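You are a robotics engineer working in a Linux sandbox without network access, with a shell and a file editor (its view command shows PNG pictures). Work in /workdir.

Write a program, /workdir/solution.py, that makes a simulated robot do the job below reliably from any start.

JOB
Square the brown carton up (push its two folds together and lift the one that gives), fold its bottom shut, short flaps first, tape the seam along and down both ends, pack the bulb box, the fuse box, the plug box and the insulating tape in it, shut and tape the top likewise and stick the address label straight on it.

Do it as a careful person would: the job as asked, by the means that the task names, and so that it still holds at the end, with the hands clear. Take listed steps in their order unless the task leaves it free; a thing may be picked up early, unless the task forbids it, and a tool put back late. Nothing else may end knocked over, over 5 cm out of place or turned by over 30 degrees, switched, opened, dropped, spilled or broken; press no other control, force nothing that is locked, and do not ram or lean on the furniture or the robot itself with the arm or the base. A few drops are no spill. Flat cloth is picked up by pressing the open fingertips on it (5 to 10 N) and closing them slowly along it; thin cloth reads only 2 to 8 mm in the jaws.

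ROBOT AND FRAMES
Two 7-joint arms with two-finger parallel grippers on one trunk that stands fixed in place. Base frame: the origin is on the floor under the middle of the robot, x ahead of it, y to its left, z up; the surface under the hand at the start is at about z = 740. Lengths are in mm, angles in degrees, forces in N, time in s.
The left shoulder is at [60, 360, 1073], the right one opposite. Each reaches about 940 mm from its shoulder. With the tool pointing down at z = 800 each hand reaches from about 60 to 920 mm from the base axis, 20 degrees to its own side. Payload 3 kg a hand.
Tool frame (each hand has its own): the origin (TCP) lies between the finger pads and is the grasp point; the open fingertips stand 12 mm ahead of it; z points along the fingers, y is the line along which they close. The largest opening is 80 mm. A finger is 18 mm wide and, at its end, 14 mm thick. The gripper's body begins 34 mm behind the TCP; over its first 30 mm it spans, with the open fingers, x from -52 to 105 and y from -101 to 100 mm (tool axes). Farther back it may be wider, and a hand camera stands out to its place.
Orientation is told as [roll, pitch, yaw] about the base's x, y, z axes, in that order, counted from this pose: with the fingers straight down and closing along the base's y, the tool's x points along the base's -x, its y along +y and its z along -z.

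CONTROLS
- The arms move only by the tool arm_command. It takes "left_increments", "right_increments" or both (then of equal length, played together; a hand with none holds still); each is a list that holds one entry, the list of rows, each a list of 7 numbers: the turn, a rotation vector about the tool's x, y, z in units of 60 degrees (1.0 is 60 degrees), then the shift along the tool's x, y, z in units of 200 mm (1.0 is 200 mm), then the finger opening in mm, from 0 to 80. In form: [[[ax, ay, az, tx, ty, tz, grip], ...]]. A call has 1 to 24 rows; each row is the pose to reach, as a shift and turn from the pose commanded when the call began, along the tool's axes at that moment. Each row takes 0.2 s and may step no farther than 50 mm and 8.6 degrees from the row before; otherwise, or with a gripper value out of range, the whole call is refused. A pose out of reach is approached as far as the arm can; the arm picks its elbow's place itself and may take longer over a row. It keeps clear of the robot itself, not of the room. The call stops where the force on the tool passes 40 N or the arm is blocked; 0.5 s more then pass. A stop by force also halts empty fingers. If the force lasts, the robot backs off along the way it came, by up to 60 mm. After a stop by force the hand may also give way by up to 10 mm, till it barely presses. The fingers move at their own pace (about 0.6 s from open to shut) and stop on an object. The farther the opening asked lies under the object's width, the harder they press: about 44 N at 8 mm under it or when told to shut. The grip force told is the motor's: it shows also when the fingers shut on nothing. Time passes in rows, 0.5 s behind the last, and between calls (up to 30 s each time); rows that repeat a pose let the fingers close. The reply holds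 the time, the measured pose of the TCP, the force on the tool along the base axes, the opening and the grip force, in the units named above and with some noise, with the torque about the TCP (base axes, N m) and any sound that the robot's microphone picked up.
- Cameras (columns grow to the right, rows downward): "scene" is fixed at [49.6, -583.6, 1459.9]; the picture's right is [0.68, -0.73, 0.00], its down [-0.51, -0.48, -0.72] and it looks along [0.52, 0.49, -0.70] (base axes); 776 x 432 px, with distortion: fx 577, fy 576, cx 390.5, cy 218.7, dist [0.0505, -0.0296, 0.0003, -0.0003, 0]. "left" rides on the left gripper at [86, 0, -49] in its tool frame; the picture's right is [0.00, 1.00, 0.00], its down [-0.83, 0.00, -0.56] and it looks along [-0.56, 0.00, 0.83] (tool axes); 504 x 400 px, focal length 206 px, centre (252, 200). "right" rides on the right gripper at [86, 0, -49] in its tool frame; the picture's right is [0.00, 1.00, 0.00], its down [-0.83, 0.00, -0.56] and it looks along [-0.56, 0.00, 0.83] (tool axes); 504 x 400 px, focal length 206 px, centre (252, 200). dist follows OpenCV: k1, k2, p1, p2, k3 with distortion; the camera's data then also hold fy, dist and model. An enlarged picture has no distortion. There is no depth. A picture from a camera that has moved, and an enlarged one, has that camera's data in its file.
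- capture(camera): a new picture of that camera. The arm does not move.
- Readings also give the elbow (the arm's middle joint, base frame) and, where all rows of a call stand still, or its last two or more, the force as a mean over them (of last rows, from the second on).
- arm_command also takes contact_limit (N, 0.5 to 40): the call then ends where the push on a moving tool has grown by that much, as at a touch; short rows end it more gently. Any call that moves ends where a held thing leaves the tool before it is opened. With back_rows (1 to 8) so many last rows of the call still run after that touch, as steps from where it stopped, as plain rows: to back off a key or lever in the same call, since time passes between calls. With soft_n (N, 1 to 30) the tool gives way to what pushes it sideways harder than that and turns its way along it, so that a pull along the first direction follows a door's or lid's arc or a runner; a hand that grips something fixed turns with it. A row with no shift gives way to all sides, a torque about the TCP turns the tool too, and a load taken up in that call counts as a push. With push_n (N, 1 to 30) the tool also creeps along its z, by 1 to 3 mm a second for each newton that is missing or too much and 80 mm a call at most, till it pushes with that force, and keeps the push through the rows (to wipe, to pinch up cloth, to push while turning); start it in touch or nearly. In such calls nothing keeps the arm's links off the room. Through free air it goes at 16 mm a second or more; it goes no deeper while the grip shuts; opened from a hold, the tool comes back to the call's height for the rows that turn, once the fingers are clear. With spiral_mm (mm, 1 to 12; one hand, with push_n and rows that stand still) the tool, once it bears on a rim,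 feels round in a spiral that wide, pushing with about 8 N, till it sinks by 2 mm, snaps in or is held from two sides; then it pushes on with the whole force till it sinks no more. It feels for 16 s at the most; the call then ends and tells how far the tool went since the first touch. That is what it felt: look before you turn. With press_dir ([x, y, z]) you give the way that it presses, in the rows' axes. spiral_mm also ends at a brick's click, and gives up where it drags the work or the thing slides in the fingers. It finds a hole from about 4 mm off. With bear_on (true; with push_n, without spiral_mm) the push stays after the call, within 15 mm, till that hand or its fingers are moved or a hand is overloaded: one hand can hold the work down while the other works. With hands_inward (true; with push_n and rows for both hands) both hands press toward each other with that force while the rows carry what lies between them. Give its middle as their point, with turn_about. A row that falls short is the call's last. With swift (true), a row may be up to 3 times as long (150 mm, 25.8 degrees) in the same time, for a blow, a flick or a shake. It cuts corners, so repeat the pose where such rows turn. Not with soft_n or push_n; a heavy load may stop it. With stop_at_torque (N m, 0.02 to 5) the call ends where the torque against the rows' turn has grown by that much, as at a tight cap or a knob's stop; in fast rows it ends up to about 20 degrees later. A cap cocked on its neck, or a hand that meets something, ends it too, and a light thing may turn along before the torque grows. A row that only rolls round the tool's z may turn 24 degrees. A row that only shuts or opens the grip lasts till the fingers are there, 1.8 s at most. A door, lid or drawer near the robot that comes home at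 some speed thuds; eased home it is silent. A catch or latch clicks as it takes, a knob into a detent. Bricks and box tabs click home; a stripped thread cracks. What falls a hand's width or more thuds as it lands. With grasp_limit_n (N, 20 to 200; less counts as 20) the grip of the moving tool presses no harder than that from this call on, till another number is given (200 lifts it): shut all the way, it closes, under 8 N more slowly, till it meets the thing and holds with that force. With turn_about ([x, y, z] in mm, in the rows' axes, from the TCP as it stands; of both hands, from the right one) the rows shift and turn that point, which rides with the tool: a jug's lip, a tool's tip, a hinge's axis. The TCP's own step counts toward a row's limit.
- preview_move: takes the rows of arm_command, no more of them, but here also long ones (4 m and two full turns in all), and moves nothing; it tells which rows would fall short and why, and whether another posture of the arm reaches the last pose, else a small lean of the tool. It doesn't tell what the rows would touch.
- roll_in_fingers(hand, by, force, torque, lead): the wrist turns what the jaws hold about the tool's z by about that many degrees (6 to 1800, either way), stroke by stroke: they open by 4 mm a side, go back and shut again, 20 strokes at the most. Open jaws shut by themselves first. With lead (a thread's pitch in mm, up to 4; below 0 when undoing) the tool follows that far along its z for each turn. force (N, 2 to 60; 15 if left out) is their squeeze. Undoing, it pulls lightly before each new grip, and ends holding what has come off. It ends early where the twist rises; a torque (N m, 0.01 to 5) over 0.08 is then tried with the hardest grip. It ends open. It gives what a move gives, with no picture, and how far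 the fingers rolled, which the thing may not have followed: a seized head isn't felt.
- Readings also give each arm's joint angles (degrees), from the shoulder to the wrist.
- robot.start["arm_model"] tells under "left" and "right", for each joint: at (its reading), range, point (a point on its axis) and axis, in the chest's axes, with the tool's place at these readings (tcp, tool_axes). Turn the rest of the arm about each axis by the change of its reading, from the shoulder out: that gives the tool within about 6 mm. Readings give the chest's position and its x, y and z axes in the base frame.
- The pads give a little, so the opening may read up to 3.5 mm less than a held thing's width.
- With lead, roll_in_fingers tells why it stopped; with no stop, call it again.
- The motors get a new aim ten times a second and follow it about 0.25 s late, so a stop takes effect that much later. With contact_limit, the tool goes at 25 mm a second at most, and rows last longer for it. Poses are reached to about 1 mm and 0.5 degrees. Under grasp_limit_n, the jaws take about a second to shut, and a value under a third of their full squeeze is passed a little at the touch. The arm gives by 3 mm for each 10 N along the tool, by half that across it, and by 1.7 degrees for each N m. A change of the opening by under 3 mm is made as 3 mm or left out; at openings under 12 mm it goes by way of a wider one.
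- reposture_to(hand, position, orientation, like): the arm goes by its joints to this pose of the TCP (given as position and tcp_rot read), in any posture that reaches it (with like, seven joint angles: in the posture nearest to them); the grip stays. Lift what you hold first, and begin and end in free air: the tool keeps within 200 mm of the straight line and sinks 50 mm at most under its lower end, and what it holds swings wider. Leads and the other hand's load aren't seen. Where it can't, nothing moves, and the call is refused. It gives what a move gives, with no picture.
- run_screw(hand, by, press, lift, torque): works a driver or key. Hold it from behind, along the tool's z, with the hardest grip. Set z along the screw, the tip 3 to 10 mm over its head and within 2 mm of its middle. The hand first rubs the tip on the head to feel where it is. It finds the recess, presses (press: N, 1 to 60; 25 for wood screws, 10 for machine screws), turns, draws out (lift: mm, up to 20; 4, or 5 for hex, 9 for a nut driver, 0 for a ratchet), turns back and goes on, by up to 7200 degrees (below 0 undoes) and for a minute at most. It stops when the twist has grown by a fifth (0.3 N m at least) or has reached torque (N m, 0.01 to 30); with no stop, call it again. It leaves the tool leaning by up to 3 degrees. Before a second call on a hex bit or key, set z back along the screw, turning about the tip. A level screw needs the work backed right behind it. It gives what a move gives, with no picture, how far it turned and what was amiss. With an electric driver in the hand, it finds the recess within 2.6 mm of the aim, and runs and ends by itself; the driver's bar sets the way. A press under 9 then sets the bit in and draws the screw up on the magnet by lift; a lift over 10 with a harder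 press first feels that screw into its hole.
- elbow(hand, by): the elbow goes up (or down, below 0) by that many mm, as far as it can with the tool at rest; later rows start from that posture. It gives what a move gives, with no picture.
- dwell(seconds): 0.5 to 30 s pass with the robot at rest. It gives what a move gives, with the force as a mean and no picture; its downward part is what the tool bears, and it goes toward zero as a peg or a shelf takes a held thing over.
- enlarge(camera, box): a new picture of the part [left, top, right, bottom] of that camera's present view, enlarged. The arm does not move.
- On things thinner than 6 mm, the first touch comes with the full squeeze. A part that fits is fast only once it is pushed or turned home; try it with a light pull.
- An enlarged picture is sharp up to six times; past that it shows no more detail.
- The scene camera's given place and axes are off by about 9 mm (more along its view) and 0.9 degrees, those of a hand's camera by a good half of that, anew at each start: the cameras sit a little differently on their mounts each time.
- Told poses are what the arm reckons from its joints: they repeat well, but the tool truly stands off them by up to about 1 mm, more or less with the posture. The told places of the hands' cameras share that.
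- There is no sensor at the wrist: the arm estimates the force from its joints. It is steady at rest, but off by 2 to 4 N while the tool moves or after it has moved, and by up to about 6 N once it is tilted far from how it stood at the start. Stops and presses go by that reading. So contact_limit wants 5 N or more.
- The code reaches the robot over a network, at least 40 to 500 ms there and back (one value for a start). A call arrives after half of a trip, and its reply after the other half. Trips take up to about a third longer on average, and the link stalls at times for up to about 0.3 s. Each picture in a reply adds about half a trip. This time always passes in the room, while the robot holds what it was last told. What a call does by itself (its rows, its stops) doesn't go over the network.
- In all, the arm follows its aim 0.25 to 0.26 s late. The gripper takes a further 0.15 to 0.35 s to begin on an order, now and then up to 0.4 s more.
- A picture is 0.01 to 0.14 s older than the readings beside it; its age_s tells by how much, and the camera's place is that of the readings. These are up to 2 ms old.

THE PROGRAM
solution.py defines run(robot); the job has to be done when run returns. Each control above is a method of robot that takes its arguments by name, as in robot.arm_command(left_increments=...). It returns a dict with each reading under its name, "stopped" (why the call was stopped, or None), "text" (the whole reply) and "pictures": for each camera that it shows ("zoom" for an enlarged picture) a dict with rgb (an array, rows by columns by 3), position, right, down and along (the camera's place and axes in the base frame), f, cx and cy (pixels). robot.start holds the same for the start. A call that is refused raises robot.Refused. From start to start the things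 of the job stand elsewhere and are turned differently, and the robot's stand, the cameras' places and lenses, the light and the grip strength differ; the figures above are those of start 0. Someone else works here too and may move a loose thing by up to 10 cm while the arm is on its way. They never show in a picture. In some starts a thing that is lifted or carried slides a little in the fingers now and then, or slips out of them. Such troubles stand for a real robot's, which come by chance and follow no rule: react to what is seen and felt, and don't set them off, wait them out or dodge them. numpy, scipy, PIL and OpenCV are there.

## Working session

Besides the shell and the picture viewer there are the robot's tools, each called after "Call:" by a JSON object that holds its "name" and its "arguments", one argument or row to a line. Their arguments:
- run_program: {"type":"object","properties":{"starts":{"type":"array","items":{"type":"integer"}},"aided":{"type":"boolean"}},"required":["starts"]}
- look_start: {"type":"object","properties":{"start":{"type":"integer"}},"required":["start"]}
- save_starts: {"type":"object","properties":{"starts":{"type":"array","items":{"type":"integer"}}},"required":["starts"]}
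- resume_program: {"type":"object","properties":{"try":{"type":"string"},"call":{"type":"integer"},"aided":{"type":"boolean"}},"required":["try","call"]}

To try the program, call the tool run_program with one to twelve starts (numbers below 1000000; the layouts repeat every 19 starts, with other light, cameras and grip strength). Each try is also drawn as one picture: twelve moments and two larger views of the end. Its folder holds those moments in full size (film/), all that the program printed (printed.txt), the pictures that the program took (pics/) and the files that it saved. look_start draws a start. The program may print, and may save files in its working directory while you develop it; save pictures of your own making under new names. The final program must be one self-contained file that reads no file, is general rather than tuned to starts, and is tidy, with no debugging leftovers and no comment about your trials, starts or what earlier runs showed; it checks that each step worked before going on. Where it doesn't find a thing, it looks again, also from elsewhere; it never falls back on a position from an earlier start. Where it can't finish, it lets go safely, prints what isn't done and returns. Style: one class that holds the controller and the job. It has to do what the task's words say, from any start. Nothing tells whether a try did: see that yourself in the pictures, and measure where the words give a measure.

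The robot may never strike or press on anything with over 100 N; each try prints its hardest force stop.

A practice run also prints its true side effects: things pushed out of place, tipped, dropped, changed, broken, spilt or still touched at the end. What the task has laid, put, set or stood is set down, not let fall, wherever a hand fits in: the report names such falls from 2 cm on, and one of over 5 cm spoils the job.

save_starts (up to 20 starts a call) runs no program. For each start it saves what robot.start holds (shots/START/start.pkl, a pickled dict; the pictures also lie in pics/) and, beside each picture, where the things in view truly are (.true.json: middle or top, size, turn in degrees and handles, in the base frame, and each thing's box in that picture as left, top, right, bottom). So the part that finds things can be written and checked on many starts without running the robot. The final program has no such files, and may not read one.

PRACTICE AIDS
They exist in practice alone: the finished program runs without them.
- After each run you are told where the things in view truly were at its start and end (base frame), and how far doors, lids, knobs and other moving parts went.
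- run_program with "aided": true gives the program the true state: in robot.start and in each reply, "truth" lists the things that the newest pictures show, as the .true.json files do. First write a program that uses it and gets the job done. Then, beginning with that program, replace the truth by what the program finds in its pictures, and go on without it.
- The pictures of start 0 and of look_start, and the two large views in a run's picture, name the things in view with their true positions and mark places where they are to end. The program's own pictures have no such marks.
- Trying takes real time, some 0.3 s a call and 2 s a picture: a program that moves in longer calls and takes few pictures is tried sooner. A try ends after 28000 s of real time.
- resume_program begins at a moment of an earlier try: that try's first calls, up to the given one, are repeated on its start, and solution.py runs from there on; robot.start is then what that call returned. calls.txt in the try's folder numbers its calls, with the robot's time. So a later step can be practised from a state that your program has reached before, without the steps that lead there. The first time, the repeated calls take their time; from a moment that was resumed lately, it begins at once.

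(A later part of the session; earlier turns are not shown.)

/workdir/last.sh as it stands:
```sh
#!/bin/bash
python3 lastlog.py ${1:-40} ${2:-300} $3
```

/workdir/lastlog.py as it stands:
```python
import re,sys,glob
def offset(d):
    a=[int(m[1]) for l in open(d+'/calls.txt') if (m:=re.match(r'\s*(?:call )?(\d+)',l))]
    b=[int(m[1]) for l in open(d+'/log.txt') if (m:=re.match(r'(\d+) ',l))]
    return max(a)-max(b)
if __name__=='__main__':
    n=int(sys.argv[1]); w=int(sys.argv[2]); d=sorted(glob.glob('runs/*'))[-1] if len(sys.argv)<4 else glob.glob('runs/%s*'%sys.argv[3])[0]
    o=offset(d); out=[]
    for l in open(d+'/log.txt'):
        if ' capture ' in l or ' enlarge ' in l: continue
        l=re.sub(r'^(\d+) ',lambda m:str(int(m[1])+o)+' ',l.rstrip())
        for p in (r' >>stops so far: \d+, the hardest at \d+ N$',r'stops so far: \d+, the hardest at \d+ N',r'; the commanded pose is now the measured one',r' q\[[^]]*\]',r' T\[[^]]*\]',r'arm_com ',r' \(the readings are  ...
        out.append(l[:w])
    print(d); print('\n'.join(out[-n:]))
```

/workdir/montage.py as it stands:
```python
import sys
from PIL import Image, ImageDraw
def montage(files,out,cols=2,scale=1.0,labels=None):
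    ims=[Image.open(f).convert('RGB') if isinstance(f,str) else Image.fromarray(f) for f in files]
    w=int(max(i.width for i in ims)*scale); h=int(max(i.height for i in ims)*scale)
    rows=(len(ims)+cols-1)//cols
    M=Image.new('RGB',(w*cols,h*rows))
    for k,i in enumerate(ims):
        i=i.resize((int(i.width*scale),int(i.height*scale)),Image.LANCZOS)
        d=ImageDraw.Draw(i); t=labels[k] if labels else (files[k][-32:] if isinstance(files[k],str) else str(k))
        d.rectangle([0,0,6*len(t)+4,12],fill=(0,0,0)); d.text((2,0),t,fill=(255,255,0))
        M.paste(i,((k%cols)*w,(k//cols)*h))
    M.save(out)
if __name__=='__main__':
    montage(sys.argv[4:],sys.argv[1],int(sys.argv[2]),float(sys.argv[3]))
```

Call:
{"name": "resume_program", "arguments": {
  "try": "runs/034_start15",
  "call": 100,
  "aided": true
}}

```text
start 15: the program ran to its end; ended at 387 s after 22 calls; force stops 0; side effects: parcel back bottom is still touched; parcel front bottom is still touched; tape gun is still touched; picture: runs/035_start15/film.png
truly, at the start (base frame, mm): brown carton middle [427.0, -180.0, 742.0], turned -83.0 degrees; bulb box middle [330.0, 7.0, 760.0], turned -36.0 degrees; brown carton inside top [383.0, -186.0, 818.0], turned -83.0 degrees; fuse box middle [395.0, 105.0, 752.0], turned -99.0 degrees; plug box middle [560.0, 116.0, 760.0], turned -168.0 degrees; insulating tape middle [430.0, 17.0, 749.0], turned 88.0 degrees; address label middle [575.0, -6.0, 815.0], turned -111.0 degrees; label feeder middle [599.0, -15.0, 777.0], turned -111.0 degrees; brown carton back top flap middle [533.0, -319.0, 751.0], turned to 0.0 degrees (shut 90.0, open 0.0); brown carton back wall middle [445.0, -329.0, 751.0], turned to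 178.0 degrees (shut 90.0, open 0.0); box file middle [813.0, 65.0, 890.0], turned -88.0 degrees; brown carton right top flap middle [533.0, -354.0, 744.0], turned to -0.0 degrees (shut 90.0, open 0.0); brown carton right wall middle [449.0, -364.0, 744.0], turned to 2.0 degrees (shut 90.0, open 0.0); brown carton back bottom flap middle [356.0, -340.0, 751.0], turned to 0.0 degrees (shut 90.0, open 0.0); brown carton right bottom flap middle [364.0, -374.0, 744.0], turned to -0.0 degrees (shut 90.0, open 0.0); brown carton front top flap middle [515.0, -170.0, 742.0], turned to 0.0 degrees (shut 90.0, open 0.0)
truly, at the end (base frame, mm): brown carton middle [475.0, -169.0, 866.0], turned -161.0 degrees; bulb box middle [330.0, 7.0, 760.0], turned -36.0 degrees; brown carton inside top [499.0, -242.0, 911.0], turned -161.0 degrees; plug box middle [560.0, 116.0, 760.0], turned -168.0 degrees; address label middle [575.0, -6.0, 815.0], turned -111.0 degrees; brown carton right bottom flap middle [428.0, -267.0, 912.0], turned to 91.2 degrees (shut 90.0, open 0.0); brown carton back bottom flap middle [508.0, -280.0, 917.0], turned to 90.1 degrees (shut 90.0, open 0.0); brown carton front bottom flap middle [487.0, -205.0, 917.0], turned to 90.3 degrees (shut 90.0, open 0.0); red tape gun middle [642.0, -200.0, 1070.0], turned 20.0 degrees; brown carton right wall middle [392.0, -278.0, 866.0], turned to 88.5 degrees (shut 90.0, open 0.0); brown carton back wall middle [520.0, -316.0, 866.0], turned to 91.5 degrees (shut 90.0, open 0.0); brown carton back top flap middle [520.0, -316.0, 778.0], turned to 0.5 degrees (shut 90.0, open 0.0); label feeder middle [599.0, -15.0, 777.0], turned -111.0 degrees; carton leaflet middle [809.0, -280.0, 873.0], turned -92.0 degrees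; box file middle [813.0, 65.0, 890.0], turned -88.0 degrees
truly, parts that move: brown carton back top flap turns from 90 (shut) to 0 (open) degrees: 0 at the start, 0 to 0.5 on the way, 0.5 at the end; brown carton back wall turns from 90 (shut) to 0 (open) degrees: 178 at the start, 90.8 to 178 on the way, 91.5 at the end; brown carton right top flap turns from 90 (shut) to 0 (open) degrees: -0 at the start, -0 to 1.4 on the way, 1.3 at the end; brown carton right wall turns from 90 (shut) to 0 (open) degrees: 2 at the start, 2 to 89.2 on the way, 88.5 at the end; brown carton back bottom flap turns from 90 (shut) to 0 (open) degrees: 0 at the start, -0.5 to 90.1 on the way, 90.1 at the end; brown carton right bottom flap turns from 90 (shut) to 0 (open) degrees: -0 at the start, -0 to 91.3 on the way, 91.2 at the end; brown carton front top flap turns from 90 (shut) to 0 (open) degrees: 0 at the start, 0 to 2.6 on the way, 2.6 at the end; brown carton left bottom flap turns from 90 (shut) to 0 (open) degrees: 90.1 at the start, 90 to 90.1 on the way, 90 at the end
```

```bash
cd /workdir; ./last.sh 40 200; ls runs/035*/pics
```

```text
runs/035_start15
101 repostu t359.9 {'hand': 'right', 'position': [692.8371899016297, -183.48093898663876, 1167.9798257591274], 'orientation': [-90.0, 85.0, -162.0], 'like': [-48.0, 55.0, 70.0, 85.0, 38.0, 82.0, 83.0]
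102 t362.3   |l [454.2 -262.8 1020.8] [0.3 -27.6 -35.9] F[0.6 0.4 1.2] w79.8 g0
103 t365.7   |l [453.9 -263.3 934.4] [0.0 -28.1 -36.2] F[0.4 0.8 10.0] w79.3 g0
# held bb89 bw91 fb89 lb90 lw89 rb91 rt1 rw89 ([476.0, -169.0, 866.0], -162.0, 90) [('lw', [605.0, -208.0, 866.0]), ('bw', [521.0, -316.0, 866.0])]
105 t368.2   |r [683.4 -186.0 1053.3] [-91.2 85.1 -163.0] F[-0.3 -0.1 -2.9] w22.1 g33
106 t370.2   |r [670.0 -191.0 1053.1] [-90.8 85.0 -162.6] F[-2.7 0.5 -5.4] w22.1 g33
107 t371.6   |r [666.3 -192.5 1052.9] [-90.9 85.3 -162.8] F[-0.2 0.0 -5.4] w22.1 g33
108 t373.2   |r [663.2 -193.8 1053.6] [-91.4 86.1 -163.5] F[2.6 1.6 -4.9] w22.1 g33
# touch bb90 bw92 fb90 lb90 lw88 rb91 rt1 rw88 ([476.0, -169.0, 866.0], -162.0, 90) [('lw', [604.0, -207.0, 866.0]), ('bw', [521.0, -316.0, 866.0])]
112 t375.9   |r [663.1 -193.8 1068.8] [-91.1 86.1 -163.2] F[1.5 2.3 -5.2] w22.1 g32
113 t377.9   |r [662.8 -193.4 1083.4] [-89.1 86.1 -161.1] F[1.6 -0.3 -4.9] w22.1 g33
114 t380.0   |r [662.8 -193.9 1098.5] [-90.6 86.0 -162.7] F[0.5 -0.1 -5.4] w22.1 g33
117 t383.4   |r [659.0 -194.9 1116.8] [-91.9 85.5 -163.9] F[0.8 1.9 -2.4] w22.1 g33
118 t386.6   |r [618.7 -207.6 1121.3] [-95.8 87.4 -168.0] F[7.3 1.7 8.0] w25.2 g33 >>heard: rip / 
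# on top bb90 bw92 fb90 lb90 lw88 rb91 rt1 rw88 ([475.0, -169.0, 866.0], -161.0, 90) [('lw', [604.0, -207.0, 866.0]), ('bw', [520.0, -316.0, 866.0])]
139_scene.json
139_scene.png
144_scene.json
144_scene.png
145_scene.json
145_scene.png
146_zoom.json
146_zoom.png
150_scene.json
150_scene.png
151_zoom.json
151_zoom.png
154_scene.json
154_scene.png
155_scene.json
155_scene.png
156_zoom.json
156_zoom.png
157_left.json
157_left.png
```

```bash
cd /workdir && ls && cat base.py dbg.py
```

```text
base.py
dbg.py
dry.py
e1.py
e2.py
e3.py
e4.py
e5.py
e6.py
extra.json
gapat.py
gun.py
k1.py
k2.py
k3.py
k4.py
kin.py
last.sh
lastlog.py
lay.py
mk.sh
montage.py
pics
pr.py
runs
shots
show.py
solution.py
sq.py
start0
tp.py
v
world.py
import numpy as np
import cv2
from scipy.spatial.transform import Rotation as Rot

R0 = np.diag([-1.0, 1.0, -1.0])
UP = np.array([0.0, 0.0, 1.0])
def V(*a): return np.array(a, float)
def unit(v): 
    v=np.asarray(v,float); return v/np.linalg.norm(v)
def rpy(r=0, p=0, y=0):
    return Rot.from_euler('xyz', [r, p, y], degrees=True).as_matrix() @ R0
def to_rpy(R): return Rot.from_matrix(R @ R0).as_euler('xyz', degrees=True)
def rot(axis, deg): return Rot.from_rotvec(unit(axis)*np.radians(deg)).as_matrix()
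def frame(z, y):
    z=unit(z); y=np.asarray(y,float); y=unit(y-z*(y@z)); return np.column_stack([np.cross(y,z),y,z])
def frame_zx(z, x):
    z=unit(z); x=np.asarray(x,float); x=unit(x-z*(x@z)); return np.column_stack([x,np.cross(z,x),z])

class Base:
    def __init__(s, robot):
        s.robot=robot; s.last=robot.start
        s.cmd={h:s.pose(h) for h in ('left','right')}
        s.grip={h:min(80.,float(s.last[h+'_gripper_width'])) for h in ('left','right')}
    def pose(s,h):
        return V(*s.last[h+'_position']), rpy(*s.last[h+'_tcp_rot'])
    def say(s,tag=''):
        r=s.last
        print(tag,'t',r['time'],r['stopped'] or '', *[f"\n   {h[0]} {r[h+'_position']} {r[h+'_tcp_rot']} F{r[h+'_force']} T{r[h+'_torque']} w{r[h+'_gripper_width']} g{r[h+'_grip_force']} q{[int(x) for x in r[h+'_joint angles']]}" for h in ('left','right')])
    def send(s, paths, **kw):
        """paths: hand -> list of (p,R,grip), one per row"""
        n=max(len(p) for p in paths.values())
        paths={h:p+[p[-1]]*(n-len(p)) for h,p in paths.items()}
        for i in range(0,n,24):
            args={}
            for h,path in paths.items():
                p0,Ra=s.cmd[h]
                args[h+'_increments']=[[[*map(float,np.degrees(Rot.from_matrix(Ra.T@R).as_rotvec())/60),*map(float,Ra.T@(p-p0)/200),float(g)] for p,R,g in path[i:i+24]]]
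            s.last=s.robot.arm_command(**args,**kw)
            bad=bool(s.last['stopped']) or 'out of reach' in s.last['text'] or 'short' in s.last['text']
            for h,path in paths.items():
                p,R,g=path[min(n,i+24)-1]
                s.cmd[h]=s.pose(h) if bad or 'push_n' in kw or 'soft_n' in kw else (p,R); s.grip[h]=g
            if bad: return False
        return True
    def go(s, step=40, turn=8, hold=0, kw={}, **goals):
        """goals: hand=(p,R,grip) or list of such; None keeps"""
        goals={h:(g if isinstance(g,list) else [g]) for h,g in goals.items()}
        K=max(len(g) for g in goals.values())
        cur={h:(*s.cmd[h],s.grip[h]) for h in goals}
        paths={h:[] for h in goals}
        for k in range(K):
            nxt={}; n=1
            for h,g in goals.items():
                w=g[min(k,len(g)-1)]; w=tuple(w)+(None,)*(3-len(w))
                nxt[h]=tuple(c if x is None else x for x,c in zip(w,cur[h]))
                d=np.linalg.norm(nxt[h][0]-cur[h][0]); a=np.degrees(Rot.from_matrix(cur[h][1].T@nxt[h][1]).magnitude())
                n=max(n,int(np.ceil(d/step)),int(np.ceil(a/turn)))
            for h in goals:
                rv=Rot.from_matrix(cur[h][1].T@nxt[h][1]).as_rotvec()
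                for i in range(1,n+1):
                    t=i/n
                    paths[h].append((cur[h][0]+t*(np.asarray(nxt[h][0],float)-cur[h][0]),cur[h][1]@Rot.from_rotvec(rv*t).as_matrix(),nxt[h][2]))
            cur=nxt
        for h in paths: paths[h]+= [paths[h][-1]]*hold
        return s.send(paths,**kw)
    def repost(s,h,like,p=None,R=None):
        p=s.cmd[h][0] if p is None else p; R=s.cmd[h][1] if R is None else R
        s.last=s.robot.reposture_to(hand=h,position=[float(x) for x in p],orientation=[float(x) for x in to_rpy(R)],like=[float(x) for x in like]); s.cmd[h]=(p,R)
    def cap(s,c):
        return s.robot.capture(camera=c)['pictures'][c]
    def zoom(s,c,box):
        return s.robot.enlarge(camera=c,box=box)['pictures']['zoom']

def project(pic,P):
    d=np.asarray(P,float)-pic['position']
    z=d@pic['along']; x=d@pic['right']/z; y=d@pic['down']/z
    if 'dist' in pic:
        k1,k2,p1,p2,k3=pic['dist'][:5]; r=x*x+y*y; k=1+r*(k1+r*(k2+r*k3))
        x,y=x*k+2*p1*x*y+p2*(r+2*x*x), y*k+p1*(r+2*y*y)+2*p2*x*y
    return np.stack([pic['cx']+pic['f']*x,pic['cy']+pic.get('fy',pic['f'])*y],-1)
def backproject(pic,uv,n,d):
    """pixel to the plane n.x=d"""
    uv=np.asarray(uv,float); x=(uv[...,0]-pic['cx'])/pic['f']; y=(uv[...,1]-pic['cy'])/pic.get('fy',pic['f'])
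    r=np.asarray(pic['along'])+x[...,None]*np.asarray(pic['right'])+y[...,None]*np.asarray(pic['down'])
    return np.asarray(pic['position'])+r*((d-np.asarray(pic['position'])@n)/(r@n))[...,None]
import pickle, json
class Logged:
    """development wrapper: logs every call"""
    def __init__(s,robot):
        s._r=robot; s.start=robot.start; s.Refused=robot.Refused; s.f=open('log.txt','w'); s.n=0; s.truth={}; s.rec=[]
        s._t(robot.start)
    def _t(s,r):
        t=r.get('truth')
        if t:
            for x in (t['things'] if isinstance(t,dict) else t): s.truth[x['name'].replace('brown carton ','')]=dict(x,n=s.n)
    def note(s,*a): print('#',*a,file=s.f,flush=True)
    def __getattr__(s,name):
        fn=getattr(s._r,name)
        def call(**kw):
            s.n+=1
            try: r=fn(**kw)
            except Exception as e:
                print(s.n,name,'EXC',e,file=s.f,flush=True); raise
            s._t(r)
            hs=[h for h in ('left','right') if h+'_increments' in kw or kw.get('hand')==h] or (['left','right'] if name=='dwell' else [])
            o={k:v for k,v in kw.items() if 'incr' not in k}
            line=f"{s.n} {name[:7]} t{r.get('time')} {o or ''} {r.get('stopped') or ''}"
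            if name!='preview_move':
                for h in hs: line+=f" |{h[0]} {r[h+'_position']} {r[h+'_tcp_rot']} F{r[h+'_force']} T{r[h+'_torque']} w{r[h+'_gripper_width']} g{r[h+'_grip_force']:.0f} q{[int(x) for x in r[h+'_joint angles']]}".replace(', ',' ')
            extra=[l for l in r['text'].split('\n') if l and not l.startswith(('time','left_','right_','chest','left joints','right joints','truth'))]
            if extra and name not in('capture','enlarge'): line+=' >>'+' / '.join(extra)[:400]
            print(line,file=s.f,flush=True)
            return r
        return call
    def ang(s): return {k:v['now'] for k,v in s.truth.items() if 'now' in v}
def carton_frame(L):
    t=L.truth['inside']; a=np.radians(t['yaw']); ex=V(np.cos(a),np.sin(a),0); ey=np.cross(UP,ex)
    c=V(*t['top'])+45*ey; c[2]=740
    return c,ex,ey
def peek(s,cam='scene',tag=''):
    s.cap(cam); L=s.robot; T={k:v for k,v in L.truth.items() if v['n']==L.n}
    sh=lambda k:''.join(w[0] for w in k.split()[:2])
    c=T.get('brown carton'); w=[(sh(k),v['centre']) for k,v in T.items() if k.endswith('wall')][:2]
    L.note(tag,' '.join(f"{sh(k)}{v['now']:.0f}" for k,v in sorted(T.items()) if 'now' in v), (c['centre'],c['yaw'],c['tilt']) if c else '',w)
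def look(s,h,target,dist,az,el,half=50,safe=900,cap=False):
    a=np.radians(az); e=np.radians(el)
    along=V(np.cos(a)*np.cos(e),np.sin(a)*np.cos(e),-np.sin(e)); right=V(-np.sin(a),np.cos(a),0); down=np.cross(along,right)
    Rc=np.column_stack([right,down,along]); Tc=np.column_stack([[0,1,0],unit([-0.8269,0,-0.5623]),unit([-0.5623,0,0.8269])])
    R=Rc@Tc.T; p=target-dist*along-R@V(86,0,-49)
    q=s.cmd[h][0].copy(); q[2]=max(q[2],safe); q2=p.copy(); q2[2]=max(p[2],safe)
    s.go(**{h:[(q,None),(q2,R),(p,R)]})
    zoom_at(s,h,target,half)
def zoom_at(s,h,target,half):
    if h=='scene': pic=s.robot.start['pictures'].get('scene') or s.cap('scene')
    else:
        p,R=s.pose(h); pic=dict(position=p+R@V(86,0,-49),right=R@V(0,1,0),down=R@V(-.8269,0,-.5623),along=R@V(-.5623,0,.8269),f=206.2,cx=252,cy=200)
    u=project(pic,target); r=half*pic['f']/((target-pic['position'])@pic['along'])
    W,H=pic['cx']*2,pic['cy']*2; k=W/H; r=min(r,H/2-3)
    u=np.clip(u,[r*k+1,r+1],[W-r*k-8,H-r-6])
    return s.zoom(h,[u[0]-r*k,u[1]-r,u[0]+r*k,u[1]+r])
def cam_pose(target,dist,az,el):
    a=np.radians(az); e=np.radians(el)
    along=V(np.cos(a)*np.cos(e),np.sin(a)*np.cos(e),-np.sin(e)); right=V(-np.sin(a),np.cos(a),0); down=np.cross(along,right)
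    Rc=np.column_stack([right,down,along]); Tc=np.column_stack([[0,1,0],unit([-0.8269,0,-0.5623]),unit([-0.5623,0,0.8269])])
    R=Rc@Tc.T; return target-dist*along-R@V(86,0,-49),R
class Abort(Exception): pass
def must(ok):
    if not ok: raise Abort()
def run(robot):
    L=Logged(robot); s=Base(L)
    try: main(s,L)
    except Abort: L.note('ABORT'); peek(s)
```

```bash
cd /workdir && cat pr.py tp.py e3.py sq.py mk.sh last.sh show.py; ls runs/035_start15 runs/035_start15/pics | tail -40; tail -25 runs/035_start15/calls.txt | cut -c1-200
```

```text
D=lambda a:V(np.cos(np.radians(a)),np.sin(np.radians(a)),0)
def pad_pose(C,ex,sg,half,b,tilt,off,flip=False):
    """C carton centre, off: contact offset from centre in the hand's tilted frame (ahead, up)"""
    n=-sg*ex; b=np.radians(b); z=n*np.sin(b)-UP*np.cos(b); y=n*np.cos(b)+UP*np.sin(b)
    k=(1 if sg>0 else -1)*(-1 if flip else 1); Q=rot(-ex,tilt)
    R=Q@frame(z,y*k); return C+Q@(np.cross(UP,ex)*off[0]+UP*off[1])+sg*ex*half-R@V(0,-40*k,12),R,80
HS=(('left',-1),('right',1))
def both(s,f,rows,**k): must(s.go(**{h:[f(sg,*r) for r in rows] for h,sg in HS},**k))
def turn90(s,C0,a0,C1,a1,t0=-15,b=40,up=47,H=109.5,lift=45):
    off=V(-up*np.sin(np.radians(t0)),up*np.cos(np.radians(t0)))
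    f=lambda sg,C,a,half,t:pad_pose(C,D(a),sg,half,b,t,off)
    both(s,f,[(C0+UP*100,a0,128,t0),(C0,a0,128,t0)],step=30)
    both(s,f,[(C0,a0,H,t0)],step=4,hold=2)
    rows=[(C0+UP*25,a0,H,t0)]
    for k in np.arange(1,10)/9:
        t=np.radians(90*k); C=C0+(C1-C0)*k
        C[2]=740+(C0[2]-740)*np.cos(t)+(C1[2]-740)*np.sin(t)+(22 if k<1 else 10); rows.append((C,a0+(a1-a0)*k,H,t0+90*k))
    both(s,f,rows,step=20,turn=5); peek(s,'scene','air')
    both(s,f,[(C1,a1,H,t0+90)],step=4,hold=1)
    both(s,f,[(C1,a1,126,t0+90)],step=5)
    both(s,f,[(C1+UP*150,a1,135,t0+90),(C1+UP*200,a1,150,t0+45),(C1+UP*200,a1,170,0)],step=30)
def flap_pose(C,ex,sg,half,phi,r,b,gap=0):
    """C: hinge-level centre; inner finger's tip on the flap's outer face at radius r"""
    n=-sg*ex; p=np.radians(phi); bb=np.radians(b)
    d=n*np.sin(p)+UP*np.cos(p); o=-n*np.cos(p)+UP*np.sin(p)
    z=n*np.sin(bb)-UP*np.cos(bb); y=n*np.cos(bb)+UP*np.sin(bb); k=1 if sg>0 else -1
    R=frame(z,y*k); e=40+(12 if y@o<0 else 0)
    return C+sg*ex*half+d*r+o*(1.75+gap)-z*12-y*e,R,80
def long_pose(C,ex,sg,phi,r,gap=0,beta=28,off=25,near='left'):
    """closed fingers on a long flap; left hand (sg=-1) takes the near flap"""
    m=np.cross(UP,ex)*(1 if sg<0 else -1)   # inward normal of this hand's flap
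    n=-sg*ex; p=np.radians(phi); b=np.radians(beta)
    d=m*np.sin(p)+UP*np.cos(p); o=-m*np.cos(p)+UP*np.sin(p)
    R=frame_zx(n*np.sin(b)-UP*np.cos(b),-n*np.cos(b)-UP*np.sin(b))
    return C-m*76.75+sg*ex*off+d*r+o*(1.75+gap)-m*12-R@V(9,0,12),R,0
def gun_pose(Pr,T,th,g=0):
    t=np.radians(th); u=-UP*np.cos(t)+T*np.sin(t); v=-T*np.cos(t)-UP*np.sin(t)
    return Pr-194.2*u+36.5*v,np.column_stack([-u,v,np.cross(-u,v)]),0
def lean_pose(P,az,beta,grip):
    """fingertips' low edge at P, hand leaning toward az, camera on the low side"""
    n=-D(az); b=np.radians(beta); R=frame_zx(n*np.sin(b)-UP*np.cos(b),-n*np.cos(b)-UP*np.sin(b))
    return P-R@V(9,0,12),R,grip
def pinch_yaw(s,h,C0,a0,side,C1,da,ztop,yaw0):
    """side: +1 pinch the flap on the ey side"""
    def P(k,dz,g):
        a=a0+da*k; C=C0+(C1-C0)*k; p=C+D(a+90)*side*76.75; p[2]=ztop-20+dz
        return p,rpy(0,0,yaw0+da*k),g
    must(s.go(**{h:[P(0,70,40)]})); must(s.go(step=20,**{h:P(0,0,40)})); must(s.go(hold=4,**{h:P(0,0,0)}))
    must(s.go(step=12,turn=4,**{h:[P(k,2,0) for k in np.arange(11)/10]+[P(1,0,0)]}))
    must(s.go(hold=3,**{h:P(1,0,40)})); must(s.go(step=25,**{h:P(1,70,40)}))
def fetch_gun(s,c,yaw):
    R=rpy(0,0,yaw); p=c-55*D(yaw)-18*D(yaw+90)
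    must(s.go(right=[(V(*p[:2],1080),R,60),(p+UP*60,R)])); must(s.go(step=15,right=(p,R))); must(s.go(right=(p,R,0),hold=5))
    must(s.go(step=25,right=(p+UP*330,R)))
def main(s,L):
    a=18; T=-D(a); top=V(499.5,-246.3,917.7); s.grip['right']=0
    s.repost('right',[-48,55,70,85,38,82,83],*gun_pose(top-T*150+UP*60,T,5)[:2])
    H=lambda dz:lean_pose(top+T*50+UP*dz,a+126,28,80)
    must(s.go(left=H(90))); must(s.go(step=8,left=H(-1.5),hold=2)); peek(s,'scene','held')
    must(s.go(step=15,right=gun_pose(top-T*140-UP*55,T,5)))
    for d in (0,4,8): must(s.go(step=3,right=gun_pose(top-T*(125.5-d)-UP*55,T,5),hold=2))
    peek(s,'scene','touch'); zoom_at(s,'scene',top-T*113,90)
    for z in (-40,-25,-10): must(s.go(step=3,right=gun_pose(top-T*(125.5-8)+UP*z,T,5),hold=2))
    zoom_at(s,'scene',top-T*113,90)
    must(s.go(step=3,right=[gun_pose(top-T*(113.5+r*np.cos(t))+UP*(r2*np.sin(t)),T,5) for t,r,r2 in((0,4,4),(.5,7,8),(1,9,9),(1.57,9,9))],hold=2))
    must(s.go(step=4,right=gun_pose(top-T*70+UP*9,T,5),hold=2)); peek(s,'scene','on top'); zoom_at(s,'scene',top-T*113,90); s.cap('left')
def fold_pose(c,ex,th,de,bl,br,F,s1):
    a=np.radians(th-de); d=np.radians(de); r=np.radians(th)
    P1=c+ex*s1+UP*(3.2+0.5*np.sin(d)); P0=P1+220*(-ex*np.cos(d)+UP*np.sin(d)); P2=P1+150*(ex*np.cos(a)+UP*np.sin(a))
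    out=[]
    for P,b,sg,e in ((P0,bl,1,9.5),(P2,br,-1,5)):
        b=np.radians(b); n=sg*ex*np.cos(b)+UP*np.sin(b); z=sg*ex*np.sin(b)-UP*np.cos(b)
        p=P-n*(8.7+3.3*min(1,np.sin(min(r,np.pi/2))*1.3))-z*e+unit(P2-P0)*sg*F/2.75
        out.append((p,frame_zx(z,-n),40))
    return out
def open_up(s,c,ex):
    l,r=fold_pose(c,ex,2,0,0,0,-16,110)
    s.go(left=(l[0]+UP*150,*l[1:]),right=(r[0]+UP*150,*r[1:]))
    s.go(step=25,left=l,right=(r[0]-UP*0,))
    l,r=fold_pose(c,ex,2,0,0,0,31,110)
    s.go(step=3,left=l,right=(r[0]-UP*0,))
    def seq(rows,step=8):
        P=[fold_pose(c,ex,*x) for x in rows]
        s.go(step=step,turn=4,left=[p[0] for p in P],right=[p[1] for p in P],hold=0)
    seq([(4,0,0,0,31,110),(7,0,0,0,28,110),(10,0,0,0,22,110),(15,1,0,0,14,110),(20,2,0,0,8,110)],4)
    seq([(30,5,3,0,5,120),(40,8,6,0,3,135),(50,12,10,0,2,150),(60,17,14,0,2,165),(70,22,18,0,2,180),(80,27,22,0,1,195),(90,32,26,0,1,210)])
    seq([(100,35,30,0,1,225),(110,38,35,0,1,240),(120,40,40,0,1,250)])
    return seq
#!/bin/bash
cat base.py dbg.py "$@" > solution.py
#!/bin/bash
python3 lastlog.py ${1:-40} ${2:-300} $3
import sys,glob,numpy as np
from PIL import Image
from montage import montage
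# usage: show.py pattern cols scale gamma [slice] [run]
R=sorted(glob.glob('runs/*'))[-1] if len(sys.argv)<7 else glob.glob('runs/%s*'%sys.argv[6])[0]
f=sorted(glob.glob(R+'/'+sys.argv[1]))
if len(sys.argv)>5: f=eval('f[%s]'%sys.argv[5]) if ':' in sys.argv[5] else [f[i] for i in eval('[%s]'%sys.argv[5])]
g=float(sys.argv[4])
montage([(255*(np.array(Image.open(x).convert('RGB'))/255)**g).astype('uint8') for x in f],'v/a.png',int(sys.argv[2]),float(sys.argv[3]),[x.split('/')[-1] for x in f])
runs/035_start15:
calls.txt
film
film.png
log.txt
pics
printed.txt
solution.py

runs/035_start15/pics:
139_scene.json
139_scene.png
144_scene.json
144_scene.png
145_scene.json
145_scene.png
146_zoom.json
146_zoom.png
150_scene.json
150_scene.png
151_zoom.json
151_zoom.png
154_scene.json
154_scene.png
155_scene.json
155_scene.png
156_zoom.json
156_zoom.png
157_left.json
157_left.png
98 348.1 s arm_command
99 351.5 s arm_command
100 356.0 s arm_command
101 359.9 s reposture_to
102 362.3 s arm_command
103 365.7 s arm_command
104 365.9 s capture
105 368.2 s arm_command
106 370.2 s arm_command
107 371.6 s arm_command
108 373.2 s arm_command
109 373.4 s capture
110 373.6 s capture
111 373.8 s enlarge
112 375.9 s arm_command
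113 377.9 s arm_command
114 380.0 s arm_command
115 380.1 s capture
116 380.3 s enlarge
117 383.4 s arm_command
118 386.6 s arm_command
119 386.8 s capture
120 386.9 s capture
121 387.2 s enlarge
122 387.4 s capture
```

```bash
cd /workdir && python3 show.py 'pics/*zoom.png' 2 1 0.8 && cat runs/035_start15/log.txt | cut -c1-330; cat runs/035_start15/printed.txt | tail -5
```

```text
1 repostu t359.9 {'hand': 'right', 'position': [692.8371899016297, -183.48093898663876, 1167.9798257591274], 'orientation': [-90.0, 85.0, -162.0], 'like': [-48.0, 55.0, 70.0, 85.0, 38.0, 82.0, 83.0]}  |r [692.5 -183.5 1167.8] [-91.4 85.0 -163.1] F[-1.9 -0.7 -5.9] T[-0.01 0.26 -0.37] w22.1 g33 q[-47 54 68 85 40 83 80] >>stops so 
2 arm_com t362.3   |l [454.2 -262.8 1020.8] [0.3 -27.6 -35.9] F[0.6 0.4 1.2] T[0.16 0.11 0.03] w79.8 g0 q[43 26 17 98 -33 34 45] >>stops so far: 3, the hardest at 48 N
3 arm_com t365.7   |l [453.9 -263.3 934.4] [0.0 -28.1 -36.2] F[0.4 0.8 10.0] T[0.14 -0.08 -0.06] w79.3 g0 q[46 33 12 100 -39 25 52] >>stops so far: 3, the hardest at 48 N
4 capture tNone {'camera': 'scene'} 
# held bb89 bw91 fb89 lb90 lw89 rb91 rt1 rw89 ([476.0, -169.0, 866.0], -162.0, 90) [('lw', [605.0, -208.0, 866.0]), ('bw', [521.0, -316.0, 866.0])]
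5 arm_com t368.2   |r [683.4 -186.0 1053.3] [-91.2 85.1 -163.0] F[-0.3 -0.1 -2.9] T[-0.28 0.12 -0.16] w22.1 g33 q[-47 60 63 90 37 80 71] >>stops so far: 3, the hardest at 48 N
6 arm_com t370.2   |r [670.0 -191.0 1053.1] [-90.8 85.0 -162.6] F[-2.7 0.5 -5.4] T[-0.03 0.17 -0.38] w22.1 g33 q[-49 58 63 93 37 80 70] >>stops so far: 3, the hardest at 48 N
7 arm_com t371.6   |r [666.3 -192.5 1052.9] [-90.9 85.3 -162.8] F[-0.2 0.0 -5.4] T[0.02 0.01 -0.16] w22.1 g33 q[-50 58 63 94 37 80 69] >>stops so far: 3, the hardest at 48 N
8 arm_com t373.2   |r [663.2 -193.8 1053.6] [-91.4 86.1 -163.5] F[2.6 1.6 -4.9] T[0.18 -0.47 -0.28] w22.1 g33 q[-51 57 64 95 38 79 68] >>stops so far: 3, the hardest at 48 N
9 capture tNone {'camera': 'scene'} 
# touch bb90 bw92 fb90 lb90 lw88 rb91 rt1 rw88 ([476.0, -169.0, 866.0], -162.0, 90) [('lw', [604.0, -207.0, 866.0]), ('bw', [521.0, -316.0, 866.0])]
10 capture tNone {'camera': 'scene'} 
11 enlarge tNone {'camera': 'scene', 'box': [np.float64(383.1118821194723), np.float64(119.59959802967694), np.float64(536.481320779016), np.float64(205.49433870789)]} 
12 arm_com t375.9   |r [663.1 -193.8 1068.8] [-91.1 86.1 -163.2] F[1.5 2.3 -5.2] T[0.15 -0.44 -0.35] w22.1 g32 q[-51 56 64 95 39 79 69] >>stops so far: 3, the hardest at 48 N
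13 arm_com t377.9   |r [662.8 -193.4 1083.4] [-89.1 86.1 -161.1] F[1.6 -0.3 -4.9] T[0.09 -0.61 -0.45] w22.1 g33 q[-52 55 65 95 39 80 70] >>stops so far: 3, the hardest at 48 N
14 arm_com t380.0   |r [662.8 -193.9 1098.5] [-90.6 86.0 -162.7] F[0.5 -0.1 -5.4] T[0.15 -0.43 -0.44] w22.1 g33 q[-52 54 66 95 40 80 71] >>stops so far: 3, the hardest at 48 N
15 capture tNone {'camera': 'scene'} 
16 enlarge tNone {'camera': 'scene', 'box': [np.float64(383.1118821194723), np.float64(119.59959802967694), np.float64(536.481320779016), np.float64(205.49433870789)]} 
17 arm_com t383.4   |r [659.0 -194.9 1116.8] [-91.9 85.5 -163.9] F[0.8 1.9 -2.4] T[-0.02 -0.19 -0.16] w22.1 g33 q[-54 53 68 96 40 81 73] >>stops so far: 3, the hardest at 48 N
18 arm_com t386.6   |r [618.7 -207.6 1121.3] [-95.8 87.4 -168.0] F[7.3 1.7 8.0] T[0.39 -1.1 -0.14] w25.2 g33 q[-62 48 72 105 43 80 68] >>heard: rip / stops so far: 3, the hardest at 48 N
19 capture tNone {'camera': 'scene'} 
# on top bb90 bw92 fb90 lb90 lw88 rb91 rt1 rw88 ([475.0, -169.0, 866.0], -161.0, 90) [('lw', [604.0, -207.0, 866.0]), ('bw', [520.0, -316.0, 866.0])]
20 capture tNone {'camera': 'scene'} 
21 enlarge tNone {'camera': 'scene', 'box': [np.float64(383.1118821194723), np.float64(119.59959802967694), np.float64(536.481320779016), np.float64(205.49433870789)]} 
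22 capture tNone {'camera': 'left'} 
```

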